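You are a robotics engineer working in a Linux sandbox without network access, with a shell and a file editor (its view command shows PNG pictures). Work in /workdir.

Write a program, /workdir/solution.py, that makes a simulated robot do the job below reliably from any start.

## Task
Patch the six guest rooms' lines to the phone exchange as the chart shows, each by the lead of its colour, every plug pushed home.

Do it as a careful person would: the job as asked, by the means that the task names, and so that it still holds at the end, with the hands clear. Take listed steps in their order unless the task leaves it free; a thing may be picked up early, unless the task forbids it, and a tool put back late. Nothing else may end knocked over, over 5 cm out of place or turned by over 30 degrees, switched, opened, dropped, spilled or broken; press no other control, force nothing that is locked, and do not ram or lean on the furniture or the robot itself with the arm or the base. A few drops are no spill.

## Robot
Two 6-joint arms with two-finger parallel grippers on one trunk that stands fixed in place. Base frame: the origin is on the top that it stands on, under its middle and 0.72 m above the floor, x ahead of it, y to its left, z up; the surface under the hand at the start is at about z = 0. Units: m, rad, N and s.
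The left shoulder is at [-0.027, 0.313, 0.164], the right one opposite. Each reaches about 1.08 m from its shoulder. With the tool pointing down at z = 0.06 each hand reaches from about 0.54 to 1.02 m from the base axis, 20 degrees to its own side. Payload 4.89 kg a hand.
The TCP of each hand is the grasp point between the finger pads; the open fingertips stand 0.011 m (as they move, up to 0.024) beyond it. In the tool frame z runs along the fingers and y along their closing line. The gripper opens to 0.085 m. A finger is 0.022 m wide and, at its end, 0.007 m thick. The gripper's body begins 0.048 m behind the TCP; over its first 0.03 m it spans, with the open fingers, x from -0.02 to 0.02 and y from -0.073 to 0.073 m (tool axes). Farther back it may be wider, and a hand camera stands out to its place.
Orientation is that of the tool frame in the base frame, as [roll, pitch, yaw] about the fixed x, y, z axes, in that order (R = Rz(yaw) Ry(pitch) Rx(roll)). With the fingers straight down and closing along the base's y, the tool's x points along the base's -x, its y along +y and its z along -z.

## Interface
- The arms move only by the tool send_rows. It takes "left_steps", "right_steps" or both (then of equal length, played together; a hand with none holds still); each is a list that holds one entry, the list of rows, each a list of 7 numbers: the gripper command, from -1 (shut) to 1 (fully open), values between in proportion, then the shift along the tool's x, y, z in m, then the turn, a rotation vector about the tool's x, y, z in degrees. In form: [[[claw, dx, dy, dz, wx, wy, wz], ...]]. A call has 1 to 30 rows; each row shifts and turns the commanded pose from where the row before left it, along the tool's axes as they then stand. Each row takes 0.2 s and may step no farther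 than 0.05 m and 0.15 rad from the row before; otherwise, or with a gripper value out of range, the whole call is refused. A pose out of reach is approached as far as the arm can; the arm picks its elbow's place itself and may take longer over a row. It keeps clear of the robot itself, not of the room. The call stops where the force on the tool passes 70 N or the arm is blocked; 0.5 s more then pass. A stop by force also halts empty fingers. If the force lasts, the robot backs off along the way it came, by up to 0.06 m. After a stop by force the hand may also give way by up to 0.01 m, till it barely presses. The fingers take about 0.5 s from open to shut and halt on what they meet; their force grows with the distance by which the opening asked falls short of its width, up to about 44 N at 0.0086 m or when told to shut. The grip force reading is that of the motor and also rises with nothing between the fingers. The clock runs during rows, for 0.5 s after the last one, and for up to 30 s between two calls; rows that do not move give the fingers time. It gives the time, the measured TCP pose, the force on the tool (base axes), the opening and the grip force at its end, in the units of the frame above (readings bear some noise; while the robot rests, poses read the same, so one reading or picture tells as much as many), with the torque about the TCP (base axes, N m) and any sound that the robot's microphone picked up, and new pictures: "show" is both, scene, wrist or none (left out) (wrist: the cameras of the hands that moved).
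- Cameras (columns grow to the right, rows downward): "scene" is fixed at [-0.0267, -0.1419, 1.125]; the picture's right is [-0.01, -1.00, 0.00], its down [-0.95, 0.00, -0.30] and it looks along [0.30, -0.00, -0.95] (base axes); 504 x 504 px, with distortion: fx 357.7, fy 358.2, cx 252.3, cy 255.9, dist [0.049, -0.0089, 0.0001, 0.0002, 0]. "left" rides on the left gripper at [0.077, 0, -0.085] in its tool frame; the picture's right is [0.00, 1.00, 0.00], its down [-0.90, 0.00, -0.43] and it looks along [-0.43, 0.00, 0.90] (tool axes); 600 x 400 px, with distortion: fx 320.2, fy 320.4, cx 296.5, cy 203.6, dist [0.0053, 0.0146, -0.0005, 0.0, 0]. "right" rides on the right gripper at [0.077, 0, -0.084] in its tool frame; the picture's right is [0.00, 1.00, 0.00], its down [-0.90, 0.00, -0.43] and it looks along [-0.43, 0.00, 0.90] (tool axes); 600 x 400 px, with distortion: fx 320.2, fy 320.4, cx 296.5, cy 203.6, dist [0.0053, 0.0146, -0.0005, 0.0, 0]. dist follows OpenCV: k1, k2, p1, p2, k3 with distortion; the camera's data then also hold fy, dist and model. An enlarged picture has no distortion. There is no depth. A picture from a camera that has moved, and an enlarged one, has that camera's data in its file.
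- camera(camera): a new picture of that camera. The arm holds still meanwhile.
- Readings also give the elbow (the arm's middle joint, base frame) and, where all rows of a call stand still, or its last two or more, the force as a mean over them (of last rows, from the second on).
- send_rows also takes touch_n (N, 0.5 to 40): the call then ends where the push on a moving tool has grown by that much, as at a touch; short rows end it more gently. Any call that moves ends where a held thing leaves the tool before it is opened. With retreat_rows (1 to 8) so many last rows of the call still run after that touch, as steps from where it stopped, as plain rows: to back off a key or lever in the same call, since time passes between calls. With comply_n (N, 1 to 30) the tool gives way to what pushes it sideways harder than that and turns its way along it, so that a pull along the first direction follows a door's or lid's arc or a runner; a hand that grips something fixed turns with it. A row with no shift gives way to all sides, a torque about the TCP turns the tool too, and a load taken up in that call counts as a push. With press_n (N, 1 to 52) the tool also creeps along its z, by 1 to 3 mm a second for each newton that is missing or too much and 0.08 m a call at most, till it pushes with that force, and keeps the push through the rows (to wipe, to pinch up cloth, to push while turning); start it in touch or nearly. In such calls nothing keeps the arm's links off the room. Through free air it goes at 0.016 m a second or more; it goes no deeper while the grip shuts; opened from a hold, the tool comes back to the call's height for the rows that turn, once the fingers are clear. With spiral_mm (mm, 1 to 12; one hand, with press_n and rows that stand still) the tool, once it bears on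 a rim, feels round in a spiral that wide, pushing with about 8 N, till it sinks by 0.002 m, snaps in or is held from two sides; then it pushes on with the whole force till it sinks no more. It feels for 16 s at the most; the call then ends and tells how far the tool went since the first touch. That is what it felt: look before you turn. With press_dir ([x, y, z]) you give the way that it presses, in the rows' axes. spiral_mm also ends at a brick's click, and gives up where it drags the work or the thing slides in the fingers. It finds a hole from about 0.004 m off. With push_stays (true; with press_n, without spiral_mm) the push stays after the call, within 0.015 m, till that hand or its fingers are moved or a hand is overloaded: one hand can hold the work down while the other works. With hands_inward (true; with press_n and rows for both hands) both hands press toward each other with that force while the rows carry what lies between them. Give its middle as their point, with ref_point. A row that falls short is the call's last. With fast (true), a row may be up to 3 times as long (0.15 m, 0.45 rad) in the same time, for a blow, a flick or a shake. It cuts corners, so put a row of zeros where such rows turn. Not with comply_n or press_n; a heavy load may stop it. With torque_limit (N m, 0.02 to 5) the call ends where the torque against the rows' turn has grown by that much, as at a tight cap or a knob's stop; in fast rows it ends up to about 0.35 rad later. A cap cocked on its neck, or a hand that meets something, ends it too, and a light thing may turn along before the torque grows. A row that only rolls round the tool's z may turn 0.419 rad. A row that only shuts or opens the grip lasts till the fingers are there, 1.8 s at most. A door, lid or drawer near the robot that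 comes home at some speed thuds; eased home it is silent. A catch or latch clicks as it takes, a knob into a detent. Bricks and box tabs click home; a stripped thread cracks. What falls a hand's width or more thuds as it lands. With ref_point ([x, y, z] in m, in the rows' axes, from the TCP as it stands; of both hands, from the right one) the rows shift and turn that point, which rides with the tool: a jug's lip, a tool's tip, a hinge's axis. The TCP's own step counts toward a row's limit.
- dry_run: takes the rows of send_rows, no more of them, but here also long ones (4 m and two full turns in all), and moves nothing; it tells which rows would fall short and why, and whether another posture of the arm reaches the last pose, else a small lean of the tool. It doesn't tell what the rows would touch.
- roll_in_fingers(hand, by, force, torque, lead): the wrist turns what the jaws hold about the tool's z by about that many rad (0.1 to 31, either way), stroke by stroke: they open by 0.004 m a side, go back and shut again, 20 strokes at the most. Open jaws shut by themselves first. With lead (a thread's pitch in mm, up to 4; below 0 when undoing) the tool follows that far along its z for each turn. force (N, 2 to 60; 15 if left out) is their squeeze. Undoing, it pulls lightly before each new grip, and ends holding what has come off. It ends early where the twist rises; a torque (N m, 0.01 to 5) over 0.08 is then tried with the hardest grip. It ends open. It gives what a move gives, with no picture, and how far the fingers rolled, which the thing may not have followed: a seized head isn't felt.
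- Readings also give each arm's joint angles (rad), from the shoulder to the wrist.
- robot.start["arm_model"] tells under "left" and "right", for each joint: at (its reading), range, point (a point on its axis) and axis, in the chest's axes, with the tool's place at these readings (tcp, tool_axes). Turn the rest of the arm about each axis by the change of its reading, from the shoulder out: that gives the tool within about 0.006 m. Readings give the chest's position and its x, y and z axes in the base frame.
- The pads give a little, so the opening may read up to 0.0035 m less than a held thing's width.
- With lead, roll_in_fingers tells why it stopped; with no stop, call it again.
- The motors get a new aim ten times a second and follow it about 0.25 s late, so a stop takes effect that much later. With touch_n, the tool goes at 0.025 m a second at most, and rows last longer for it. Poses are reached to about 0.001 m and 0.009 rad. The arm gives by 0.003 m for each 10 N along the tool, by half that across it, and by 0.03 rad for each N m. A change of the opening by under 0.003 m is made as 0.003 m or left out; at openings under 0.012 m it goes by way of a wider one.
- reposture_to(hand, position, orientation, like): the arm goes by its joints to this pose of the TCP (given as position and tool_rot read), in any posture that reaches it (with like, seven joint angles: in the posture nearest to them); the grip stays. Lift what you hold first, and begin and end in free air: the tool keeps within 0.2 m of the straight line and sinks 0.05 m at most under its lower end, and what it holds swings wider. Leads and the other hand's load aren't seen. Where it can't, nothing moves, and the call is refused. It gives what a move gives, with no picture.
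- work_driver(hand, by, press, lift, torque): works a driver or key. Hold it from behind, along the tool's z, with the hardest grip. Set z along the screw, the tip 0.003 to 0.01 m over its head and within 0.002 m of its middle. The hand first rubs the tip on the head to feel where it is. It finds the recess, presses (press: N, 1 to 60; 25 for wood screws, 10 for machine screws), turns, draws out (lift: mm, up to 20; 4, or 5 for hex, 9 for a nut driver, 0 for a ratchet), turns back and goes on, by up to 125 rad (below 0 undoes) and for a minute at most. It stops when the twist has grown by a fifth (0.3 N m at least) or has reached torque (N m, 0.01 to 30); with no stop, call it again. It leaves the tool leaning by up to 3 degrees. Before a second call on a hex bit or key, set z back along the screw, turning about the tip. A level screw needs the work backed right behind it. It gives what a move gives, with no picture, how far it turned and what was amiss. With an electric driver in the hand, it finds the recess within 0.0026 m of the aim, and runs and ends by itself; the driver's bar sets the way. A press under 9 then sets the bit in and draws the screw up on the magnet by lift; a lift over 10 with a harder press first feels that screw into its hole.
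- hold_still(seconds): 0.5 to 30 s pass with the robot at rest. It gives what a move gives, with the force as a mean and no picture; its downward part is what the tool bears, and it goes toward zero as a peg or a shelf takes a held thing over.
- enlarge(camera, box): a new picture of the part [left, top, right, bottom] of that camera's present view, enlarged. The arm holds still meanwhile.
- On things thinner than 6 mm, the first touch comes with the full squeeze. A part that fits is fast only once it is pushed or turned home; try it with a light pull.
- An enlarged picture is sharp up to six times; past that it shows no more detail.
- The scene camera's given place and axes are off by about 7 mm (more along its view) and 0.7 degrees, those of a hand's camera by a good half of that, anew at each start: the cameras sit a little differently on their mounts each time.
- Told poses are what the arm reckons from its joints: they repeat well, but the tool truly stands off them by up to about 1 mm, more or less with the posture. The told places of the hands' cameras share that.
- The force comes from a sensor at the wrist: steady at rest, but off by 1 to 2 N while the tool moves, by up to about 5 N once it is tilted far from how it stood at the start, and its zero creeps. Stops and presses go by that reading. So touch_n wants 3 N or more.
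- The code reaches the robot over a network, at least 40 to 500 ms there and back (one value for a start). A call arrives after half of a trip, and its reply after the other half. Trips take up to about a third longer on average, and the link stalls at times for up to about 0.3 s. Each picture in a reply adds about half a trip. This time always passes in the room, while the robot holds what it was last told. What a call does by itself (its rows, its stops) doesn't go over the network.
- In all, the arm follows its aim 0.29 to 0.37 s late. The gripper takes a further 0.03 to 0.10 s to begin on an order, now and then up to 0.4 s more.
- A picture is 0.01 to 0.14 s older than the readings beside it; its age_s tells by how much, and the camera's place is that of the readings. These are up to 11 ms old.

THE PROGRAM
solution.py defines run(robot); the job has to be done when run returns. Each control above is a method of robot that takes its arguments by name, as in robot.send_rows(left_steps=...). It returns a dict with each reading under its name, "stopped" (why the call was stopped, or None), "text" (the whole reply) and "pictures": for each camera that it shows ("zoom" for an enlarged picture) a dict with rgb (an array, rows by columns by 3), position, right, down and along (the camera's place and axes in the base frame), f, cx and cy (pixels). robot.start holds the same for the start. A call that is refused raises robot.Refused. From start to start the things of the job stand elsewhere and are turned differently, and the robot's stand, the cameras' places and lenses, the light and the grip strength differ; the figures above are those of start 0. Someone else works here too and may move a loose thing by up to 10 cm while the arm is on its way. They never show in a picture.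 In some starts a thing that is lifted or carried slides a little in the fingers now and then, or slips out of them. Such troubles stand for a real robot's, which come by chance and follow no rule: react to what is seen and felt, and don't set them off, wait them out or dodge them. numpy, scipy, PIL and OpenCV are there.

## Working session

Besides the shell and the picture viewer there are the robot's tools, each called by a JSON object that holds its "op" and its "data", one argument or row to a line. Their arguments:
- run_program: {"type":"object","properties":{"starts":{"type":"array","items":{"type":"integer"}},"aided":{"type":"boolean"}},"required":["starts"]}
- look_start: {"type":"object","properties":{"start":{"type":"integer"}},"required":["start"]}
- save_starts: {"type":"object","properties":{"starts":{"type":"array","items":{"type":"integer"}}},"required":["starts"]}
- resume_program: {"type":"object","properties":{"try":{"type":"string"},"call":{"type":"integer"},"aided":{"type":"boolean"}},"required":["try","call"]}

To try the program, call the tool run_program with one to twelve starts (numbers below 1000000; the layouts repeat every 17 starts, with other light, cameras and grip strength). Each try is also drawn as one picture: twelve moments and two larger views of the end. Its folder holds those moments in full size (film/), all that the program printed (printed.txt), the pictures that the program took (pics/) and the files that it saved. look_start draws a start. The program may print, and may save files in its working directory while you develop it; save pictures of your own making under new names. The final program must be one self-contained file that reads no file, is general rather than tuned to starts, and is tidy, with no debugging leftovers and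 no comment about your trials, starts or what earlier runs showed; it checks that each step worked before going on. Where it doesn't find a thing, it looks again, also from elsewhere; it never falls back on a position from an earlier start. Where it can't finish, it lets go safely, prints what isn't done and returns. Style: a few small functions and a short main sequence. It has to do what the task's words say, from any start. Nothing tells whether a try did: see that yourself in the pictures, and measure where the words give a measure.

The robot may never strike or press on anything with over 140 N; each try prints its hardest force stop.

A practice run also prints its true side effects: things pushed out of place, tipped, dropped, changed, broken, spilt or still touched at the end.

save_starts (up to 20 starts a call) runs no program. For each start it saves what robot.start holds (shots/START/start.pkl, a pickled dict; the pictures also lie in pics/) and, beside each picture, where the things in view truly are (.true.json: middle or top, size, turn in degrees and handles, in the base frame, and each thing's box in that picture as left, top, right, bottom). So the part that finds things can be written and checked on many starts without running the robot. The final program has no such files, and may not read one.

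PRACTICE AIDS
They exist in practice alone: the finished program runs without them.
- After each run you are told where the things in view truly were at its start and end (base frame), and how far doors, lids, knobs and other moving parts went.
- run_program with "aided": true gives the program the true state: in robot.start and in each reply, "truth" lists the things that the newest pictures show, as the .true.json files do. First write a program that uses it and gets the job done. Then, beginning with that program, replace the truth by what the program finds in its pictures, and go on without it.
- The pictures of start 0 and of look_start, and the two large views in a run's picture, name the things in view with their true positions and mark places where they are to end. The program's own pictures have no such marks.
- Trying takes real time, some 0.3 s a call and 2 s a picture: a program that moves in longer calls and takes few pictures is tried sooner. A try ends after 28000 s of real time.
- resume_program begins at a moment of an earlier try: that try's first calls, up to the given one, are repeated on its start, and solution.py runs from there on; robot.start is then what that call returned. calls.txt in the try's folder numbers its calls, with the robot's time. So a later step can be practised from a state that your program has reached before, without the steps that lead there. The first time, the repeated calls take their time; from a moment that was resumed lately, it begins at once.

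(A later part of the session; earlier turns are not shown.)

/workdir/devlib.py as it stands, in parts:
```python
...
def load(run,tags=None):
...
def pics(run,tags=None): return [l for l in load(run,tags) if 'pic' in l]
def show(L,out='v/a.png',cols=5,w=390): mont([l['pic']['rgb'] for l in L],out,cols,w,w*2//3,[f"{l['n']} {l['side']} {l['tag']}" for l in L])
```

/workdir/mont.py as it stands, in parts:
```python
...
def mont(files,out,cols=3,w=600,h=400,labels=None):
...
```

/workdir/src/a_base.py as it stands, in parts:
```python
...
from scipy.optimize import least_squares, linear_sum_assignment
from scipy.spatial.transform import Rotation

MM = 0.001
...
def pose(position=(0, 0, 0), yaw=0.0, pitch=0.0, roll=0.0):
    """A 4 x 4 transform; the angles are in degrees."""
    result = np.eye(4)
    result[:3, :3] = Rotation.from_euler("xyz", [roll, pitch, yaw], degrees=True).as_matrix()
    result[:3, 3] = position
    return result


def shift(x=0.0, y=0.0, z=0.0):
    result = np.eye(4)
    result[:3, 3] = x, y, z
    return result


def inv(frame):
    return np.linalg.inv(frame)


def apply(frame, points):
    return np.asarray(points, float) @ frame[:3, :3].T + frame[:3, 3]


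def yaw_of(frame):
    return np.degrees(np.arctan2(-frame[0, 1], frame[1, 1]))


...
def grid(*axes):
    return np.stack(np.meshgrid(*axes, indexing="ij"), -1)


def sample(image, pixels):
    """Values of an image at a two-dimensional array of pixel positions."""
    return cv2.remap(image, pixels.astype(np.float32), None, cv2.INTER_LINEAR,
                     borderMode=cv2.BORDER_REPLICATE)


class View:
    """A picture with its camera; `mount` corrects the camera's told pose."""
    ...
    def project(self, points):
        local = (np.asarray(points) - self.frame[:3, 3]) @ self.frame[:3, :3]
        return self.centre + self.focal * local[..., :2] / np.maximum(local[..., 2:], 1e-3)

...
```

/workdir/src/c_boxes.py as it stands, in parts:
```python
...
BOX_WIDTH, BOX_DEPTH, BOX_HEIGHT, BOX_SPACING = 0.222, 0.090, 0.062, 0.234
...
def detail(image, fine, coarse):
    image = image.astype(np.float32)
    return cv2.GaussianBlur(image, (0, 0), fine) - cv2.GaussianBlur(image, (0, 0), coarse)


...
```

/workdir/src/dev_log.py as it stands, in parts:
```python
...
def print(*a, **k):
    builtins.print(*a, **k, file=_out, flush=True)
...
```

```bash
cd /workdir && cat src/c_boxes.py src/dev_log.py src/collect.py devlib.py t5.py t7.py mont.py
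```

```text
# ---------------------------------------------------------------- the two jack boxes

# A box's frame lies on the table under the middle of its face; x points into the jacks.
BOX_WIDTH, BOX_DEPTH, BOX_HEIGHT, BOX_SPACING = 0.222, 0.090, 0.062, 0.234
JACKS = np.array([[0, (2.5 - n) * 36 * MM, 30 * MM] for n in range(6)])
JACK_HALF_SIZE = np.array([6.7, 4.9]) * MM
GUESTS, EXCHANGE = 0, 1


def log_grey(view):
    return np.log(view.rgb.mean(2) + 8)


def detail(image, fine, coarse):
    image = image.astype(np.float32)
    return cv2.GaussianBlur(image, (0, 0), fine) - cv2.GaussianBlur(image, (0, 0), coarse)


def find_boxes(view):
    """Best match of the pale guest box beside the dark exchange: score and frame between them."""
    cell = 2.5 * MM
    xs, ys = np.arange(0.15, 0.60, cell), np.arange(-0.58, 0.58, cell)
    tx, ty = np.arange(0, BOX_DEPTH + 0.02, cell), np.arange(-0.25, 0.251, cell)
    x, y = tx[:, None], np.abs(np.abs(ty) - BOX_SPACING / 2)
    labels = (np.abs(x - 0.012) < 0.007) & (np.abs(y % 0.036 - 0.018) < np.where(ty > 0, 0.014, 0.006))
    titles = (np.abs(x - 0.051) < 0.006) & (y < 0.077)
    tops = (x < BOX_DEPTH) & (y < BOX_WIDTH / 2)
    template = detail(tops * np.where(ty > 0, 0.7, -0.8) * (1 - 0.9 * (labels | titles)), 1, 4)
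    plane, grey, found = grid(xs, ys, [BOX_HEIGHT])[:, :, 0], log_grey(view), []
    for yaw in np.arange(-15, 15.1, 1.0):
        top = detail(sample(grey, view.project(apply(pose(yaw=yaw), plane))), 1, 4)
        _, score, _, (col, row) = cv2.minMaxLoc(cv2.matchTemplate(top, template, cv2.TM_CCOEFF_NORMED))
        found.append((score, pose(yaw=yaw) @ shift(xs[row] - tx[0], ys[col] - ty[0])))
    return max(found, key=lambda item: item[0])


def peak(scores):
    """The highest score and its (row, column), between the cells."""
    row, col = np.add(np.unravel_index(scores[1:-1, 1:-1].argmax(), np.subtract(scores.shape, 2)), 1)
    lines = np.array([scores[row - 1:row + 2, col], scores[row, col - 1:col + 2]])
    offset = lines @ [-0.5, 0, 0.5] / np.maximum(lines @ [-1, 2, -1], 1e-9)
    return scores[row, col], np.array([row, col]) + np.clip(offset, -1, 1)


def find_jacks(view, box, which, slack):
    """The jacks that show within `slack` of where they are expected, as (number, pixel)."""
    cell = 0.25 * MM
    outside = np.max(np.abs(grid(np.arange(-44, 45), np.arange(-36, 37))) * cell - JACK_HALF_SIZE, -1)
    hole, rim = outside < 0, np.abs(outside) < 0.5 * MM
    template = detail(-1.0 * hole if which == GUESTS else rim - 0.25 * hole, 2, 14)
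    room = int(slack / cell)
    face = grid([0], np.arange(-44 - room, 45 + room), np.arange(-36 - room, 37 + room))[0] * cell
    grey, matches = log_grey(view), {}
    for number, jack in enumerate(JACKS):
        if view.shows(apply(box, jack), margin=20):
            patch = sample(grey, view.project(apply(box, jack + face)))
            matches[number] = cv2.matchTemplate(detail(patch, 1.5, 14), template, cv2.TM_CCOEFF_NORMED)
    if len(matches) < 3:
        return []
    votes = sum(cv2.dilate(match.clip(0) ** 2, np.ones((13, 13))) for match in matches.values())
    common = peak(cv2.GaussianBlur(votes, (0, 0), 3))[1]
    near = np.abs(grid(*[np.arange(2 * room + 1)] * 2) - common).max(-1) < 16
    peaks = {number: peak(match * near) for number, match in matches.items()}
    return [(number, view.project(apply(box, JACKS[number] + [0, *(at - room) * cell])))
            for number, (score, at) in peaks.items() if score > 0.7]


def adjust(sightings, rough_boxes):
    """The camera's mount and the boxes' frames that best explain the jacks seen."""
    spread = np.array([5, 5, 5, 7, 7, 7] + [12, 12, 0.5, 2, 0.1, 20] * 2) * MM

    def unpack(values):
        mount, *moves = map(twist, (values * spread).reshape(3, 6))
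        return mount, [box @ move for box, move in zip(rough_boxes, moves)]

    def misfit(values):
        mount, boxes = unpack(values)
        errors = [values]
        for view, which, jacks in sightings:
            view.frame = view.told @ mount
            errors += [(view.project(apply(boxes[which], JACKS[number])) - pixel) / view.focal / 0.0015
                       for number, pixel in jacks]
        return np.concatenate(errors)

    fit = least_squares(misfit, np.zeros(18), loss="soft_l1", f_scale=2, ftol=1e-4)
    return *unpack(fit.x), np.sqrt(np.sum(fit.fun[18:] ** 2) / max(len(fit.fun) - 18, 1))


import pickle, time, builtins
_out = open('out.txt', 'w')
def print(*a, **k):
    builtins.print(*a, **k, file=_out, flush=True)
class Tap:
    """Dev wrapper: logs calls and pictures."""
    def __init__(s, robot):
        s.r = robot; s.start = robot.start; s.Refused = robot.Refused; s.n = 0; s.tag = ''; s.state = {k: v for k, v in robot.start.items() if k not in ('pictures', 'text')}
        s.f = open('log.pkl', 'wb'); s.truth = robot.start.get('truth')
    def note(s, **k):
        pickle.dump(dict(n=s.n, tag=s.tag, **k), s.f); s.f.flush()
    def __getattr__(s, name):
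        fn = getattr(s.r, name)
        def call(**k):
            o = fn(**k); s.n += 1
            if 'time' in o: s.state = {a: v for a, v in o.items() if a not in ('pictures', 'text', 'truth')}
            if name in ('camera', 'enlarge'):
                p = dict(list(o['pictures'].values())[0]); s.truth = o.get('truth')
                p['rgb'] = cv2.imencode('.png', p['rgb'])[1]
                s.note(pic=p, side=k['camera'], state=s.state, truth=o.get('truth'))
            elif name == 'dry_run':
                if 'fall short' in o['text']: print('   dry:', o['text'][:230])
            elif o['stopped'] or 'out of reach' in o['text']:
                print('   !!', s.n, [l[:200] for l in o['text'].split('\n') if 'stopped' in l or 'out of reach' in l])
            return o
        return call
def run(robot):
    robot = Tap(robot)
    L, R = arms = [Arm(robot, s) for s in ('left', 'right')]
    print(robot.dry_run(left_steps=[[[1,0,0,-0.01,0,0,0]]])['text'])
    def park(a): a.go(at_level(a.aim, max(a.aim[2], 0.33)), (0.36, a.sign*0.33, 0.48, 0, 0, 0))
    for a in sorted(arms, key=lambda a: a.sign*a.aim[1]): park(a)
    mid = shift(0.3); robot.tag = 'over'
    for k in range(2):
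        L.go(L.viewpoint(apply(mid, (0.04, 0, 0.06)), 0.40, 0, 0, 15))
        sc, mid = find_boxes(L.look()); print(sc, mid[:2,3], yaw_of(mid))
    boxes = [mid @ shift(y=side * BOX_SPACING / 2) for side in (1, -1)]; robot.note(boxes=boxes)
    pt = apply(mid, (0.27, 0, 0.13))
    L.go(L.viewpoint(pt, 0.40, 0, -35, 14)); robot.tag = 'chart'; L.look()
    L.look(pt + np.array([[-.08,.3,-.14],[.08,-.3,.14],[.08,.3,.14]]))
    for a in arms:
        for b in ((0, 1) if a is L else (1, 0)):
            for dy, yaw, pitch, dist in [(0, 0, -20, 0.24), (0, -35, -15, 0.18), (0, 0, 0, 0.17), (0, 35, -15, 0.18)]:
                pl = a.viewpoint(apply(boxes[b], (0, dy, 0.03)), dist, yaw, pitch, 28)
                if a.can_reach(pl):
                    a.go(pl); robot.tag = f'cal {b}'
                    a.look(apply(boxes[b], [(0, .125, 0.01), (0, -.125, 0.01), (0, .125, 0.06), (0, -.125, 0.06)]))
        for (x, y) in [(-0.08, 0.3), (0.15, 0.3), (0.15, 0.46), (-0.03, 0.46)]:
            pt = apply(mid, (x, a.sign*y, 0))
            for pitch in (10, 20, 30, 40):
                pl = a.viewpoint(pt, 0.38, 0, pitch, 15)
                if a.can_reach(at_level(a.aim, 0.28), pl):
                    a.go(at_level(a.aim, 0.28), pl); robot.tag = 'survey'; print(x, y, pitch)
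                    a.look(pt + np.array([[.14,0,0],[-.14,0,0]])); break
        todo = {}
        for t in robot.start['truth']:
            if 'plug' in t['name'] and (t['centre'][1]-mid[1,3])*a.sign > 0: todo[t['name']] = t
        if a is L:
            robot.tag = 'wide'; a.look()
            for t in robot.truth:
                if 'purple phone' in t['name']: todo[t['name']] = t
        for t in todo.values():
            pt = np.array(t['centre'])
            for pitch in (0, 20):
                pl = a.viewpoint(pt, 0.2, t['yaw']+90, pitch, 20)
                if a.can_reach(at_level(a.aim, 0.15), at_level(pl, .15), pl):
                    a.go(at_level(a.aim, 0.15), at_level(pl, .15), pl); robot.tag = 'close'
                    a.look(apply(pose(pt, t['yaw']+90), [[.05,0,0],[-.05,0,0]])); break
        park(a)
import glob,pickle,sys,time,re
for f in sorted(glob.glob('/workdir/src/[a-z]_*.py')): exec(compile(open(f).read(),f,'exec'))
from mont import mont
np.set_printoptions(precision=2,suppress=True,linewidth=220)
def load(run,tags=None):
    out=[]
    with open((run if '/' in run else 'runs/'+run)+'/log.pkl','rb') as f:
        while True:
            try: l=pickle.load(f)
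            except EOFError: break
            if 'pic' in l:
                if tags and not l['tag'].startswith(tags): continue
                l['pic']['rgb']=cv2.imdecode(l['pic']['rgb'],1)
            out.append(l)
    return out
def pics(run,tags=None): return [l for l in load(run,tags) if 'pic' in l]
def show(L,out='v/a.png',cols=5,w=390): mont([l['pic']['rgb'] for l in L],out,cols,w,w*2//3,[f"{l['n']} {l['side']} {l['tag']}" for l in L])
from devlib import *
CAL={}
for r in sorted(glob.glob('runs/00[78]_*')):
    A=load(r,'cal'); B=[l['boxes'] for l in A if 'boxes' in l][0]
    if B is None: continue
    for side in ('left','right'):
        t=time.time(); mount=np.eye(4); boxes=B; S=[]
        for l in A:
            if l.get('side')!=side: continue
            b=int(l['tag'][-1]); v=View(l['pic'],mount); S.append((v,b,find_jacks(v,boxes[b],b,0.02)))
            mount,boxes,e=adjust(S,B)
        n1=''.join(str(len(s[2])) for s in S)
        for v,b,j in S: v.frame=v.told@mount
        S=[(v,b,find_jacks(v,boxes[b],b,0.003)) for v,b,j in S]; mount,boxes,e2=adjust(S,B)
        CAL[r,side]=(mount,boxes)
        print(r[-3:],side[0],n1,''.join(str(len(s[2])) for s in S),round(e,2),round(e2,2),*[np.r_[b[:3,3]*1e3,yaw_of(b)].round(1) for b in boxes],round(time.time()-t,1))
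pickle.dump(CAL,open('cal.pkl','wb'))
from devlib import *
CAL=pickle.load(open('cal.pkl','rb'))
r='runs/008_start114'; m,B=CAL[r,'left']
P=pics(r,('chart','survey'))
F=pose((0.563,0.192,0),-3)@shift(-0.0965,0,0.002)@pose(pitch=-55)
G=grid(np.arange(.36,-.04,-.0005),np.arange(.225,-.225,-.0005),[0])[:,:,0]
ims=[]
for l in (P[1],P[3]):
    v=View(l['pic'],m); ims.append(sample(v.rgb,v.project(apply(F,G))).astype(np.uint8))
mont(ims,'v/a.png',2,900,800)
import sys
from PIL import Image, ImageDraw
def mont(files,out,cols=3,w=600,h=400,labels=None):
    n=len(files); M=Image.new('RGB',(w*min(cols,n),h*((n+cols-1)//cols)))
    for i,f in enumerate(files):
        im=Image.open(f).convert('RGB') if isinstance(f,str) else Image.fromarray(f)
        s=min(w/im.width,h/im.height); im=im.resize((int(im.width*s),int(im.height*s)),Image.LANCZOS)
        lab=labels[i] if labels else (f.split('/')[-1] if isinstance(f,str) else str(i))
        ImageDraw.Draw(im).text((2,2),lab,fill=(0,255,255))
        M.paste(im,(w*(i%cols),h*(i//cols)))
    M.save(out)
if __name__=='__main__':
    c,w,h=map(int,sys.argv[2].split(','))
    mont(sys.argv[3:],sys.argv[1],c,w,h)
```

```bash
cd /workdir && cat > t8.py <<'E'
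from devlib import *
L=[]
for r in sorted(glob.glob('runs/00[78]_*')):
    P=pics(r,('chart',))
    if P: L.append(P[1])
show(L,cols=3,w=600)
print([l['pic']['rgb'].shape for l in L])
E
python3 t8.py; ls shots/0 shots/0/pics; python3 mont.py v/b.png 4,480,480 $(for i in $(seq 0 15); do ls shots/$i/pics/*scene.png; done)
```

```text
[(396, 600, 3), (396, 600, 3), (396, 600, 3), (396, 600, 3), (396, 600, 3), (396, 600, 3), (396, 600, 3), (396, 600, 3), (396, 600, 3), (396, 600, 3), (396, 600, 3), (396, 600, 3)]
shots/0:
pics
start.pkl

shots/0/pics:
000_left.json
000_left.png
000_left.true.json
000_right.json
000_right.png
000_right.true.json
000_scene.json
000_scene.png
000_scene.true.json
```

View /workdir/v/a.png

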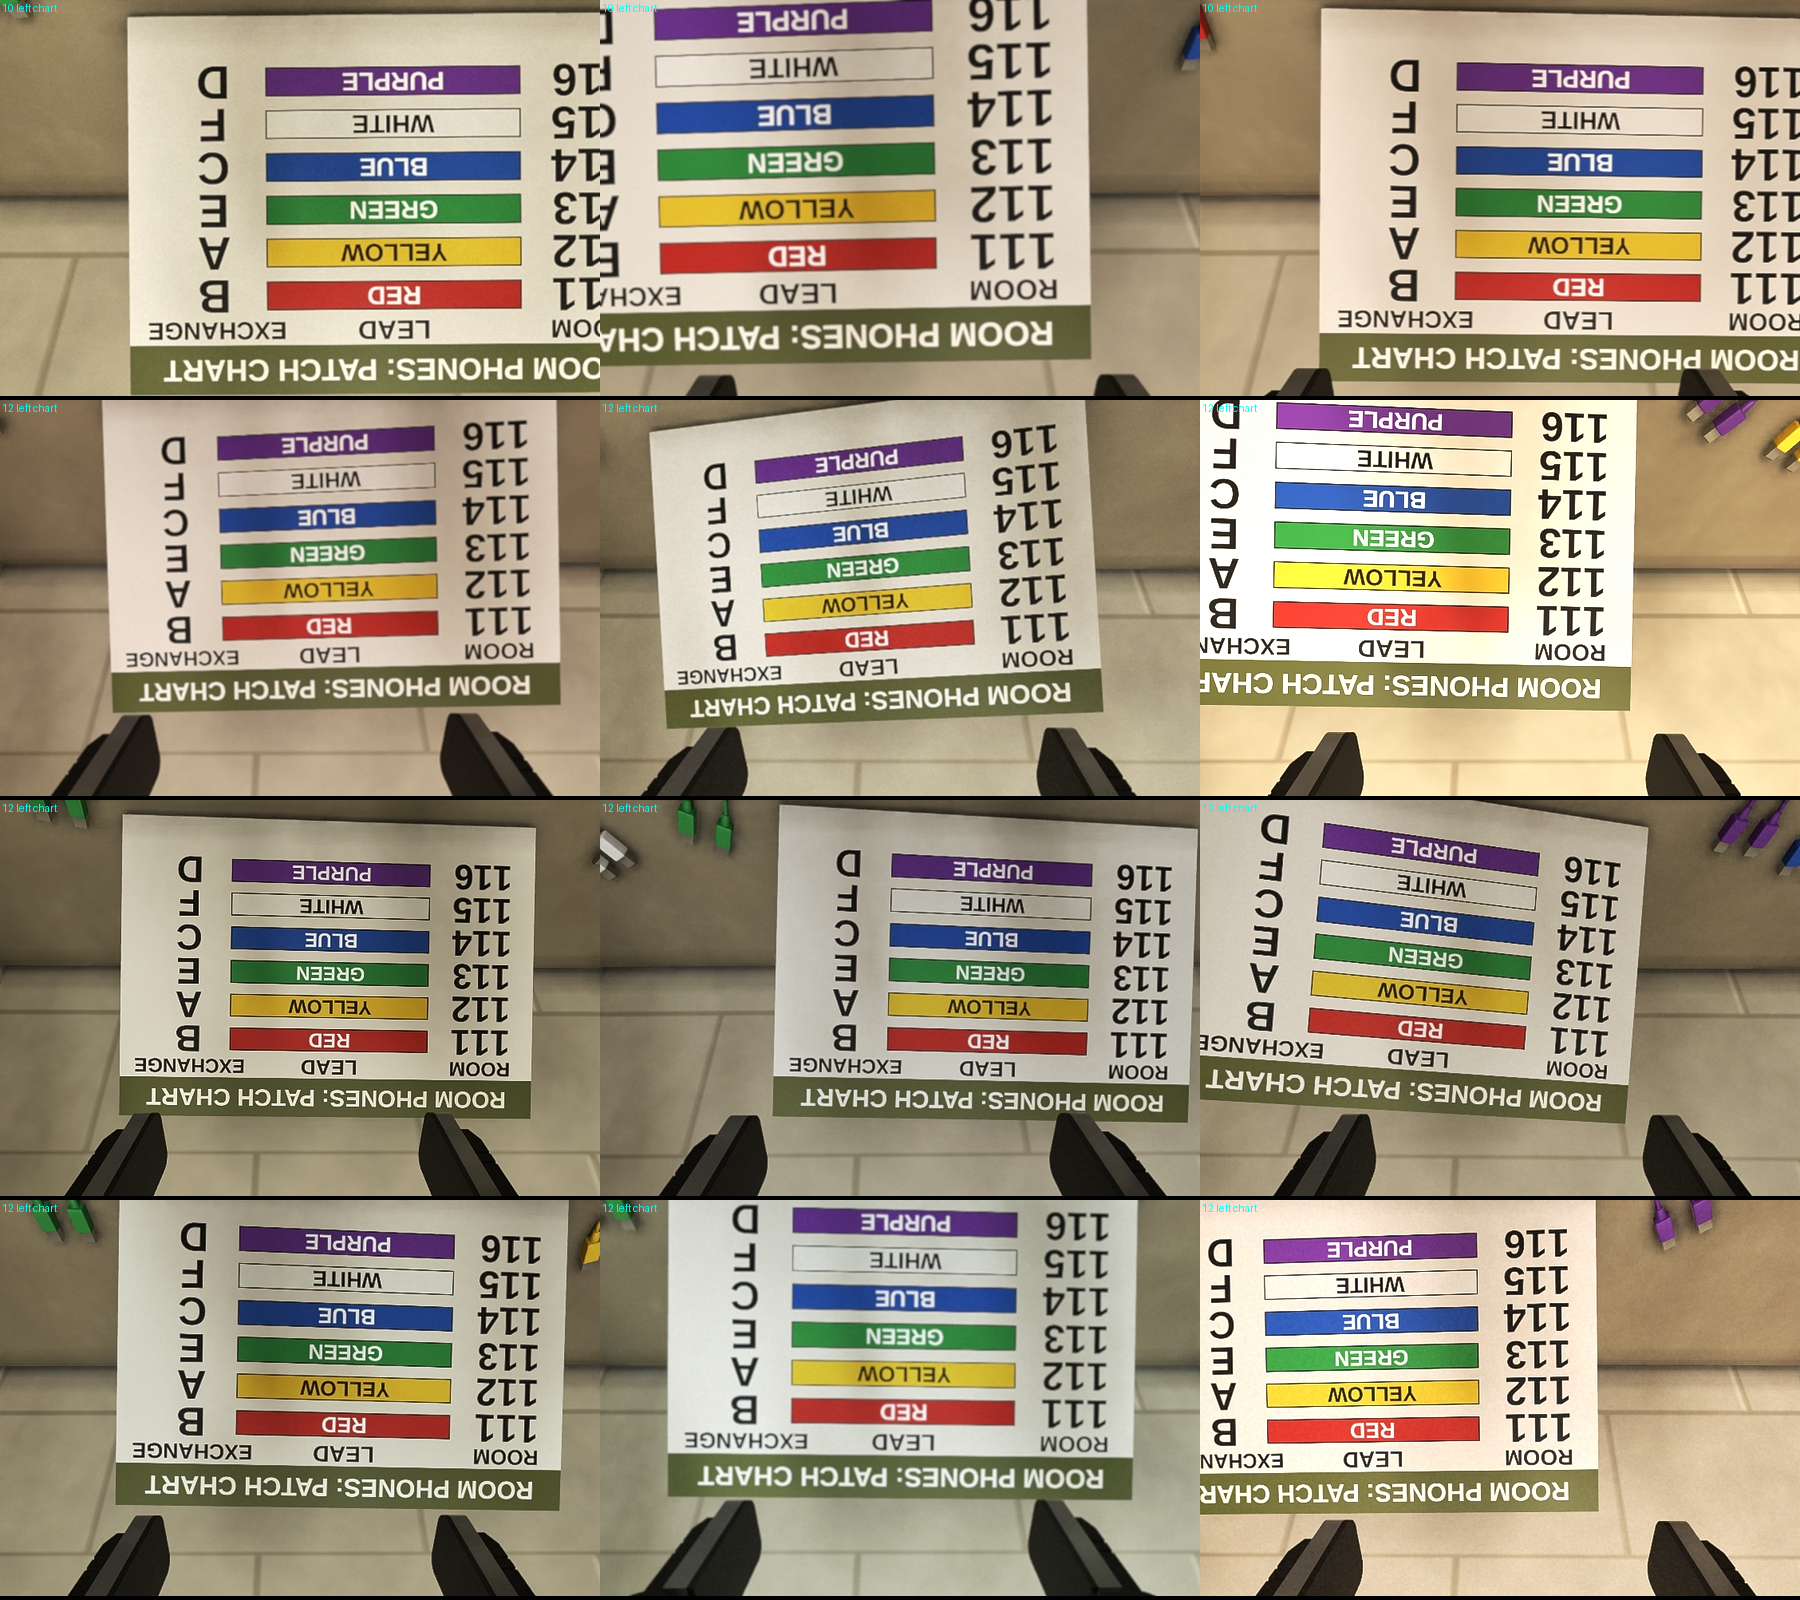

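View /workdir/v/b.png

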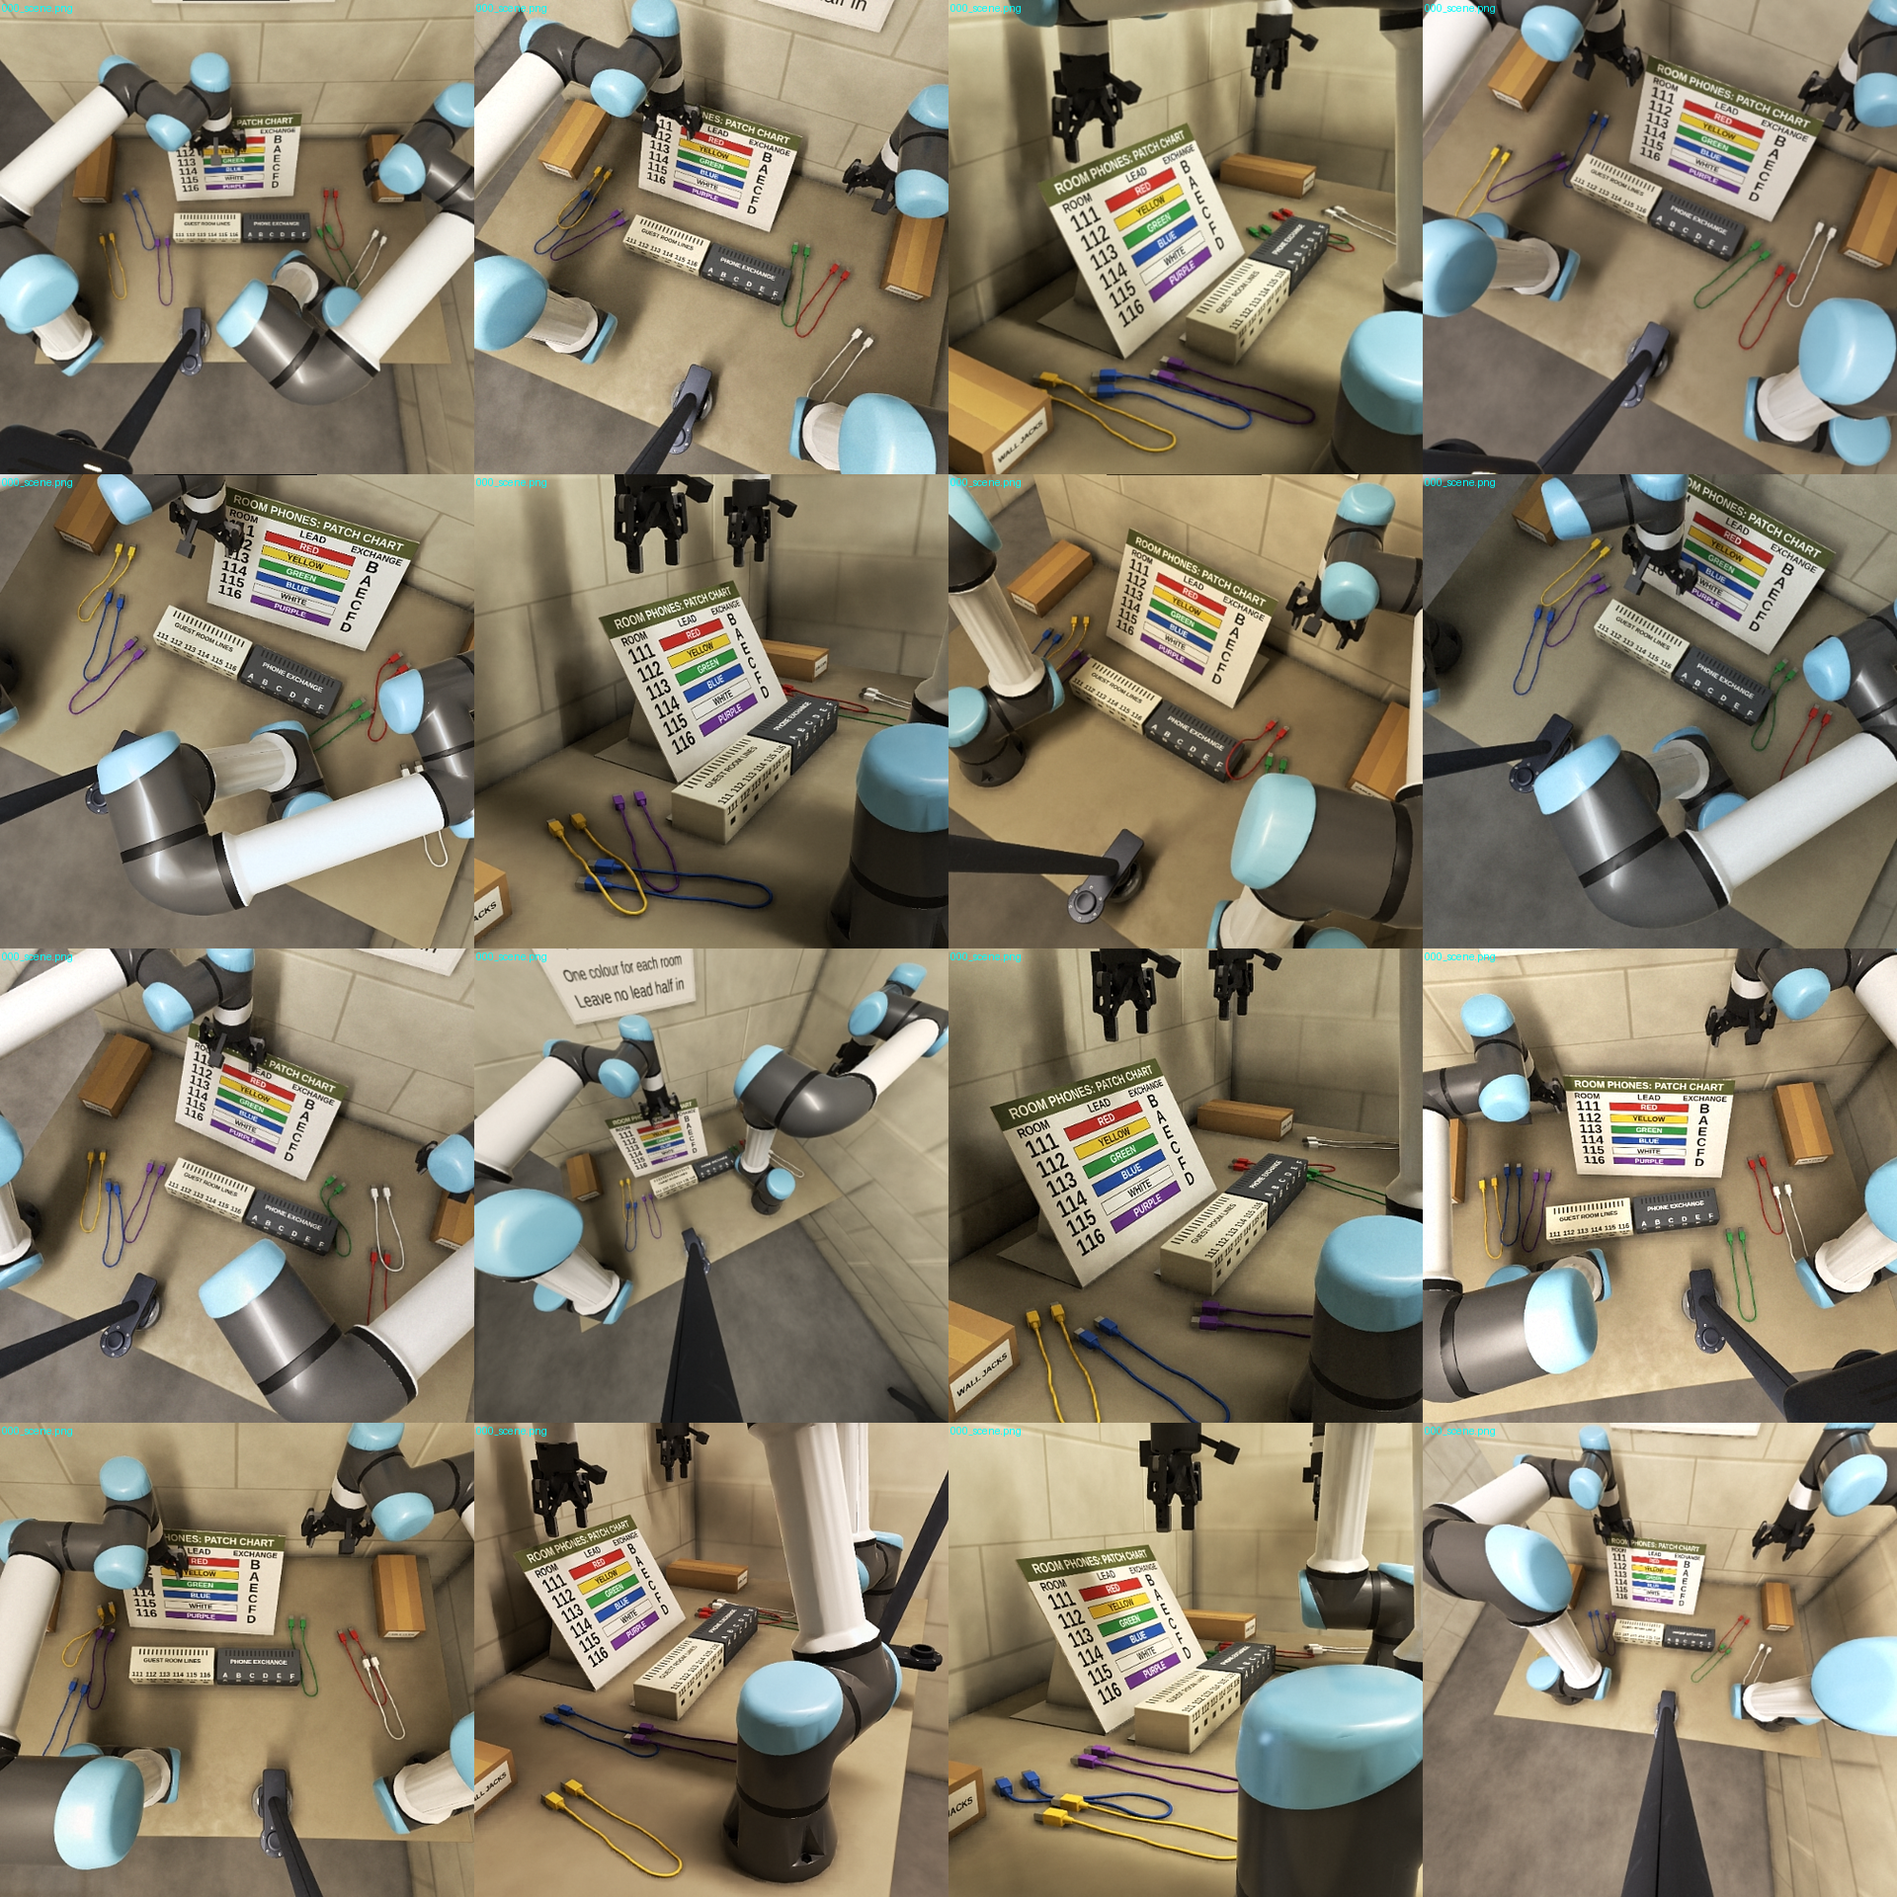

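```bash
cd /workdir && cat > t7.py <<'E'
from devlib import *
CAL=pickle.load(open('cal.pkl','rb'))
ims=[]
for r in ['runs/008_start109','runs/008_start106']:
    m,B=CAL[r,'left']
    P=pics(r,('chart',))
    for l in P[1:2]:
        t=[t for t in l['truth'] if 'chart' in t['name']]; print(t)
        t=t[0]
        F=pose((*t['centre'][:2],0),t['yaw']+90)@shift(-0.0965,0,0.002)@pose(pitch=-60)
        G=grid(np.arange(.33,-.02,-.0005),np.arange(.225,-.225,-.0005),[0])[:,:,0]
        v=View(l['pic'],m); ims.append(sample(v.rgb,v.project(apply(F,G))).astype(np.uint8))
mont(ims,'v/a.png',2,900,700)
E
python3 t7.py
```

```text
[]Traceback (most recent call last):
  File "/workdir/t7.py", line 9, in <module>
    t=t[0]
      ~^^^
IndexError: list index out of range
```

View /workdir/v/a.png

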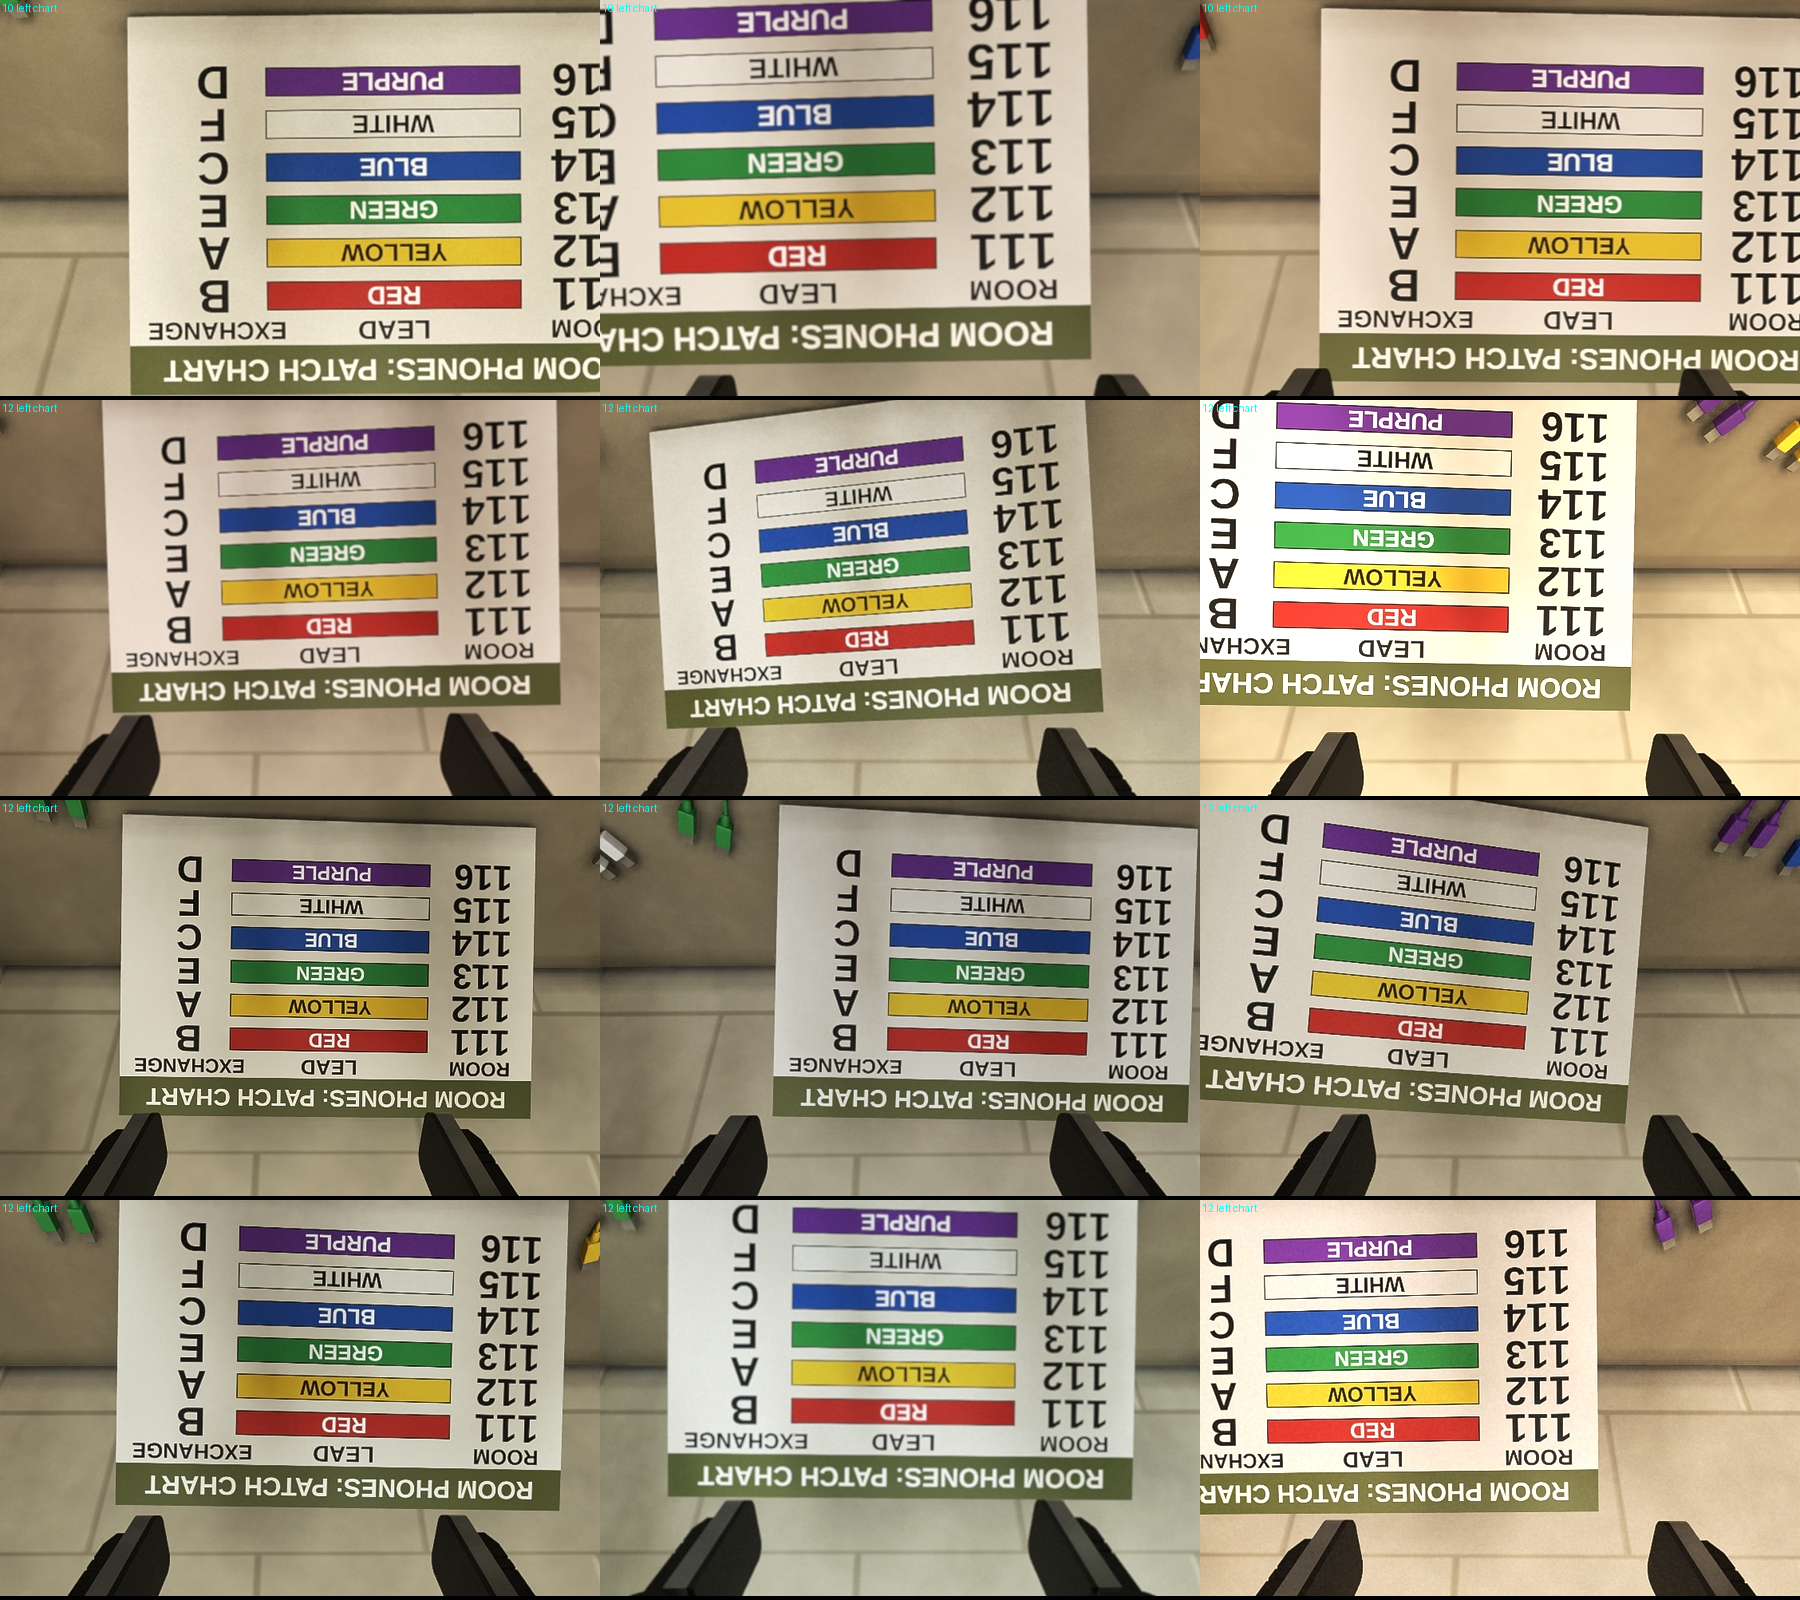

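```bash
cd /workdir && cat > t7.py <<'E'
from devlib import *
CAL=pickle.load(open('cal.pkl','rb'))
r='runs/008_start109'
m,B=CAL[r,'left']
l=pics(r,('chart',))[1]; v=View(l['pic'],m)
px=np.array([(123,14),(535,28),(530,318),(119,315)],float)
def F(p): return pose((p[0],p[1],p[5]),p[2])@pose(pitch=-p[3])
def res(p): return (v.project(apply(F(p),[(0,-.21,0),(0,.21,0),(p[4],.21,0),(p[4],-.21,0)]))-px).ravel()
f=least_squares(res,[.5,0,0,60,.3,0]); print(f.x.round(4).tolist(),f.fun)
G=grid(np.arange(.33,-.02,-.0005),np.arange(.225,-.225,-.0005),[0])[:,:,0]
im=sample(v.rgb,v.project(apply(F(f.x),G)))
d=im.min(2)<0.6*np.median(im.min(2)[200:600,100:800])*1.0
lab,n=ndimage.label(d)
for s in ndimage.find_objects(lab):
    h,w=[(a.stop-a.start)/2 for a in s]
    if h>18: print([330-s[0].stop/2,330-s[0].start/2],[225-s[1].stop/2,225-s[1].start/2])
E
python3 t7.py; python3 -c "import cv2,PIL;print(cv2.__version__,PIL.__version__)"
```

```text
[0.4971, -0.1159, -1.5862, 60.0993, 0.3004, 0.0046] [-0.09  0.01 -0.06 -0.01  0.06  0.19  0.09 -0.19]
[261.0, 330.0] [-225.0, 210.0]
[201.5, 260.5] [-223.0, -211.5]
[209.5, 235.0] [166.5, 184.0]
[209.0, 235.0] [146.0, 163.5]
[209.5, 235.0] [125.0, 142.5]
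[209.0, 235.0] [-155.0, -132.5]
[210.5, 233.5] [-102.0, 100.5]
[175.0, 201.0] [125.5, 144.0]
[175.0, 200.5] [166.5, 183.5]
[175.0, 200.5] [146.0, 163.0]
[175.0, 200.5] [-155.5, -131.0]
[176.0, 200.0] [-102.0, 101.0]
[-20.0, 181.5] [-225.0, 225.0]
[141.5, 167.0] [166.5, 183.5]
[141.5, 167.0] [146.0, 163.5]
[141.0, 167.0] [126.5, 144.5]
[141.5, 167.0] [-154.5, -133.5]
[142.0, 166.0] [-102.0, 100.5]
[107.0, 133.0] [167.0, 184.5]
[107.0, 133.0] [146.0, 163.5]
[107.0, 133.0] [124.5, 144.5]
[107.5, 133.0] [-155.0, -132.0]
[108.0, 131.5] [-102.0, 100.5]
[73.5, 99.0] [166.5, 184.0]
[73.5, 99.0] [146.0, 163.5]
[73.0, 99.0] [125.5, 144.0]
[73.0, 99.0] [-153.5, -134.5]
[74.0, 98.0] [-11.5, 101.0]
[74.5, 98.0] [-102.0, -20.0]
[39.5, 65.0] [146.5, 163.5]
[39.5, 65.0] [126.5, 144.5]
[39.5, 65.0] [-155.0, -132.0]
[39.5, 64.5] [166.5, 184.0]
[40.0, 64.0] [-102.0, 101.0]
4.12.0 12.3.0
```

```bash
cd /workdir && cat > src/d_chart.py <<'E'


# ---------------------------------------------------------------- the chart

# The chart's frame lies on the table under the middle of its lower edge; x of SHEET runs up it.
SHEET = pose((0, 0, 4 * MM), pitch=-60)
CHART_WIDTH, CHART_LENGTH, CHART_DEPTH = 0.42, 0.30, 0.195
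CHART_ROWS = 0.052 + 0.034 * np.arange(6)
DIGIT_COLUMN, LETTER_COLUMN = 0.135, -0.143
INKS = {"red": (0.85, 0.2, 0.2), "yellow": (1.0, 0.8, 0.2), "green": (0.2, 0.62, 0.3),
        "blue": (0.15, 0.35, 0.75), "purple": (0.55, 0.22, 0.7), "white": (1.0, 1.0, 1.0)}


def find_chart(view, middle):
    """Best match of the chart's print somewhere behind the boxes: score and frame."""
    cell = 3 * MM
    ups, ys = np.arange(0.03, 0.29, cell), np.arange(-160, 161) * cell
    up, y = ups[:, None], ys[np.abs(ys) < 0.2]
    rows = np.abs(up - CHART_ROWS).min(1, keepdims=True) < 0.012
    columns = (np.abs(y) < 0.102) + 0.6 * (np.abs(y - 0.155) < 0.03) + 0.7 * (np.abs(y - LETTER_COLUMN) < 0.011)
    template = detail(-(rows * columns + 0.7 * (up > 0.261)), 1, 8)
    paleness, sheet = np.log(view.rgb.min(2) + 20), apply(SHEET, grid(ups, ys, [0])[:, :, 0])

    def match(x, yaw):
        frame = middle @ pose((x, 0, 0), yaw)
        flat = detail(sample(paleness, view.project(apply(frame, sheet))), 1, 8)
        scores = cv2.matchTemplate(flat, template, cv2.TM_CCOEFF_NORMED)[0]
        return scores.max(), x, yaw, frame @ shift(y=ys[scores.argmax()] - y[0])

    best = (0, 0.2, 0)
    for step, count in ((1, 13), (0.25, 4)):
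        steps = step * np.arange(-count, count + 1)
        tries = itertools.product(best[1] + 0.01 * steps, best[2] + 3 * steps[np.abs(steps) < 9])
        best = max((match(x, yaw) for x, yaw in tries), key=lambda item: item[0])
    return best[0], best[3]


def glyph(ink):
    """The blot of ink nearest to the middle of a patch, stretched to a standard size."""
    labels, count = ndimage.label(ink > (ink.min() + ink.max()) / 2)
    sizes = ndimage.sum_labels(np.outer(*map(np.hanning, ink.shape)), labels, range(1, count + 1))
    shape = ink[ndimage.find_objects(labels)[np.argmax(sizes)]] if count else ink
    shape = detail(cv2.resize(shape, (24, 32), interpolation=cv2.INTER_AREA), 1.2, 12).ravel()
    return (shape - shape.mean()) / (shape.std() * np.sqrt(shape.size) + 1e-9)


def assign(likeness, names):
    """One name for each row, each name used once, and the poorest likeness among them."""
    rows, columns = linear_sum_assignment(likeness, maximize=True)
    return [names[column] for column in columns], likeness[rows, columns].min()


def read_chart(view, chart):
    """For each lead's colour its guest jack and its exchange jack; None if the print is unclear."""
    def patches(y, half_width, half_height):
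        area = grid(np.linspace(half_height, -half_height, 64), np.linspace(half_width, -half_width, 64), [0])
        return [sample(view.rgb, view.project(apply(chart @ SHEET, area[:, :, 0] + [row, y, 0])))
                for row in CHART_ROWS]

    def read_column(y, half_width, signs):
        drawn = [cv2.putText(np.zeros((100, 100), np.uint8), sign, (20, 80), cv2.FONT_HERSHEY_SIMPLEX, 3, 255, 12)
                 for sign in signs]
        seen = [glyph(-patch.mean(2)) for patch in patches(y, half_width, 0.017)]
        return assign(np.inner(seen, [glyph(image.astype(np.float32)) for image in drawn]), range(6))

    inks = [np.median(bar, (0, 1)) / np.median(paper, (0, 1))
            for bar, paper in zip(patches(-0.08, 0.012, 0.006), patches(-0.117, 0.006, 0.006))]
    colours, colour_fit = assign(1 - cdist(inks, list(INKS.values())), list(INKS))
    rooms, room_fit = read_column(DIGIT_COLUMN - 0.002, 0.0125, "123456")
    letters, letter_fit = read_column(LETTER_COLUMN, 0.017, "ABCDEF")
    print('fits', colour_fit, room_fit, letter_fit)  # DEV
    if min(colour_fit, room_fit, letter_fit) > 0.4:
        return dict(zip(colours, zip(rooms, letters)))
    return None
E
sed -i 's/^from scipy.spatial.transform import Rotation/from scipy.spatial.distance import cdist\nfrom scipy.spatial.transform import Rotation/' src/a_base.py
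cat > t7.py <<'E'
from devlib import *
CAL=pickle.load(open('cal.pkl','rb')); CH={}
for r in sorted(glob.glob('runs/00[78]_*')):
    m,B=CAL[r,'left']; mid=B[0]@shift(y=-BOX_SPACING/2)
    for l in pics(r,('chart',))[:1]:
        v=View(l['pic'],m); t=time.time(); sc,F=find_chart(v,mid); CH[r]=F
        print(r[-3:],round(sc,2),(inv(mid)@F)[:2,3]*1e3,round(yaw_of(F),1),read_chart(v,F),round(time.time()-t,1))
pickle.dump(CH,open('chart.pkl','wb'))
E
python3 t7.py
```

```text
fits 0.8074822343032386 -0.0719411836196944 0.7851991125678566
103 0.76 [199.02  74.99] 0.5 None 2.7
fits 0.905444339569501 -0.09544646635063411 0.8056944000302237
105 0.71 [148.48 -74.99] 0.8 None 2.8
fits 0.8756229434542468 -0.06296895590632401 0.8005367361528675
108 0.76 [196.73  65.98] -1.3 None 2.9Traceback (most recent call last):
  File "/workdir/t7.py", line 4, in <module>
    m,B=CAL[r,'left']; mid=B[0]@shift(y=-BOX_SPACING/2)
        ~~~^^^^^^^^^^
KeyError: ('runs/007_start113', 'left')
```

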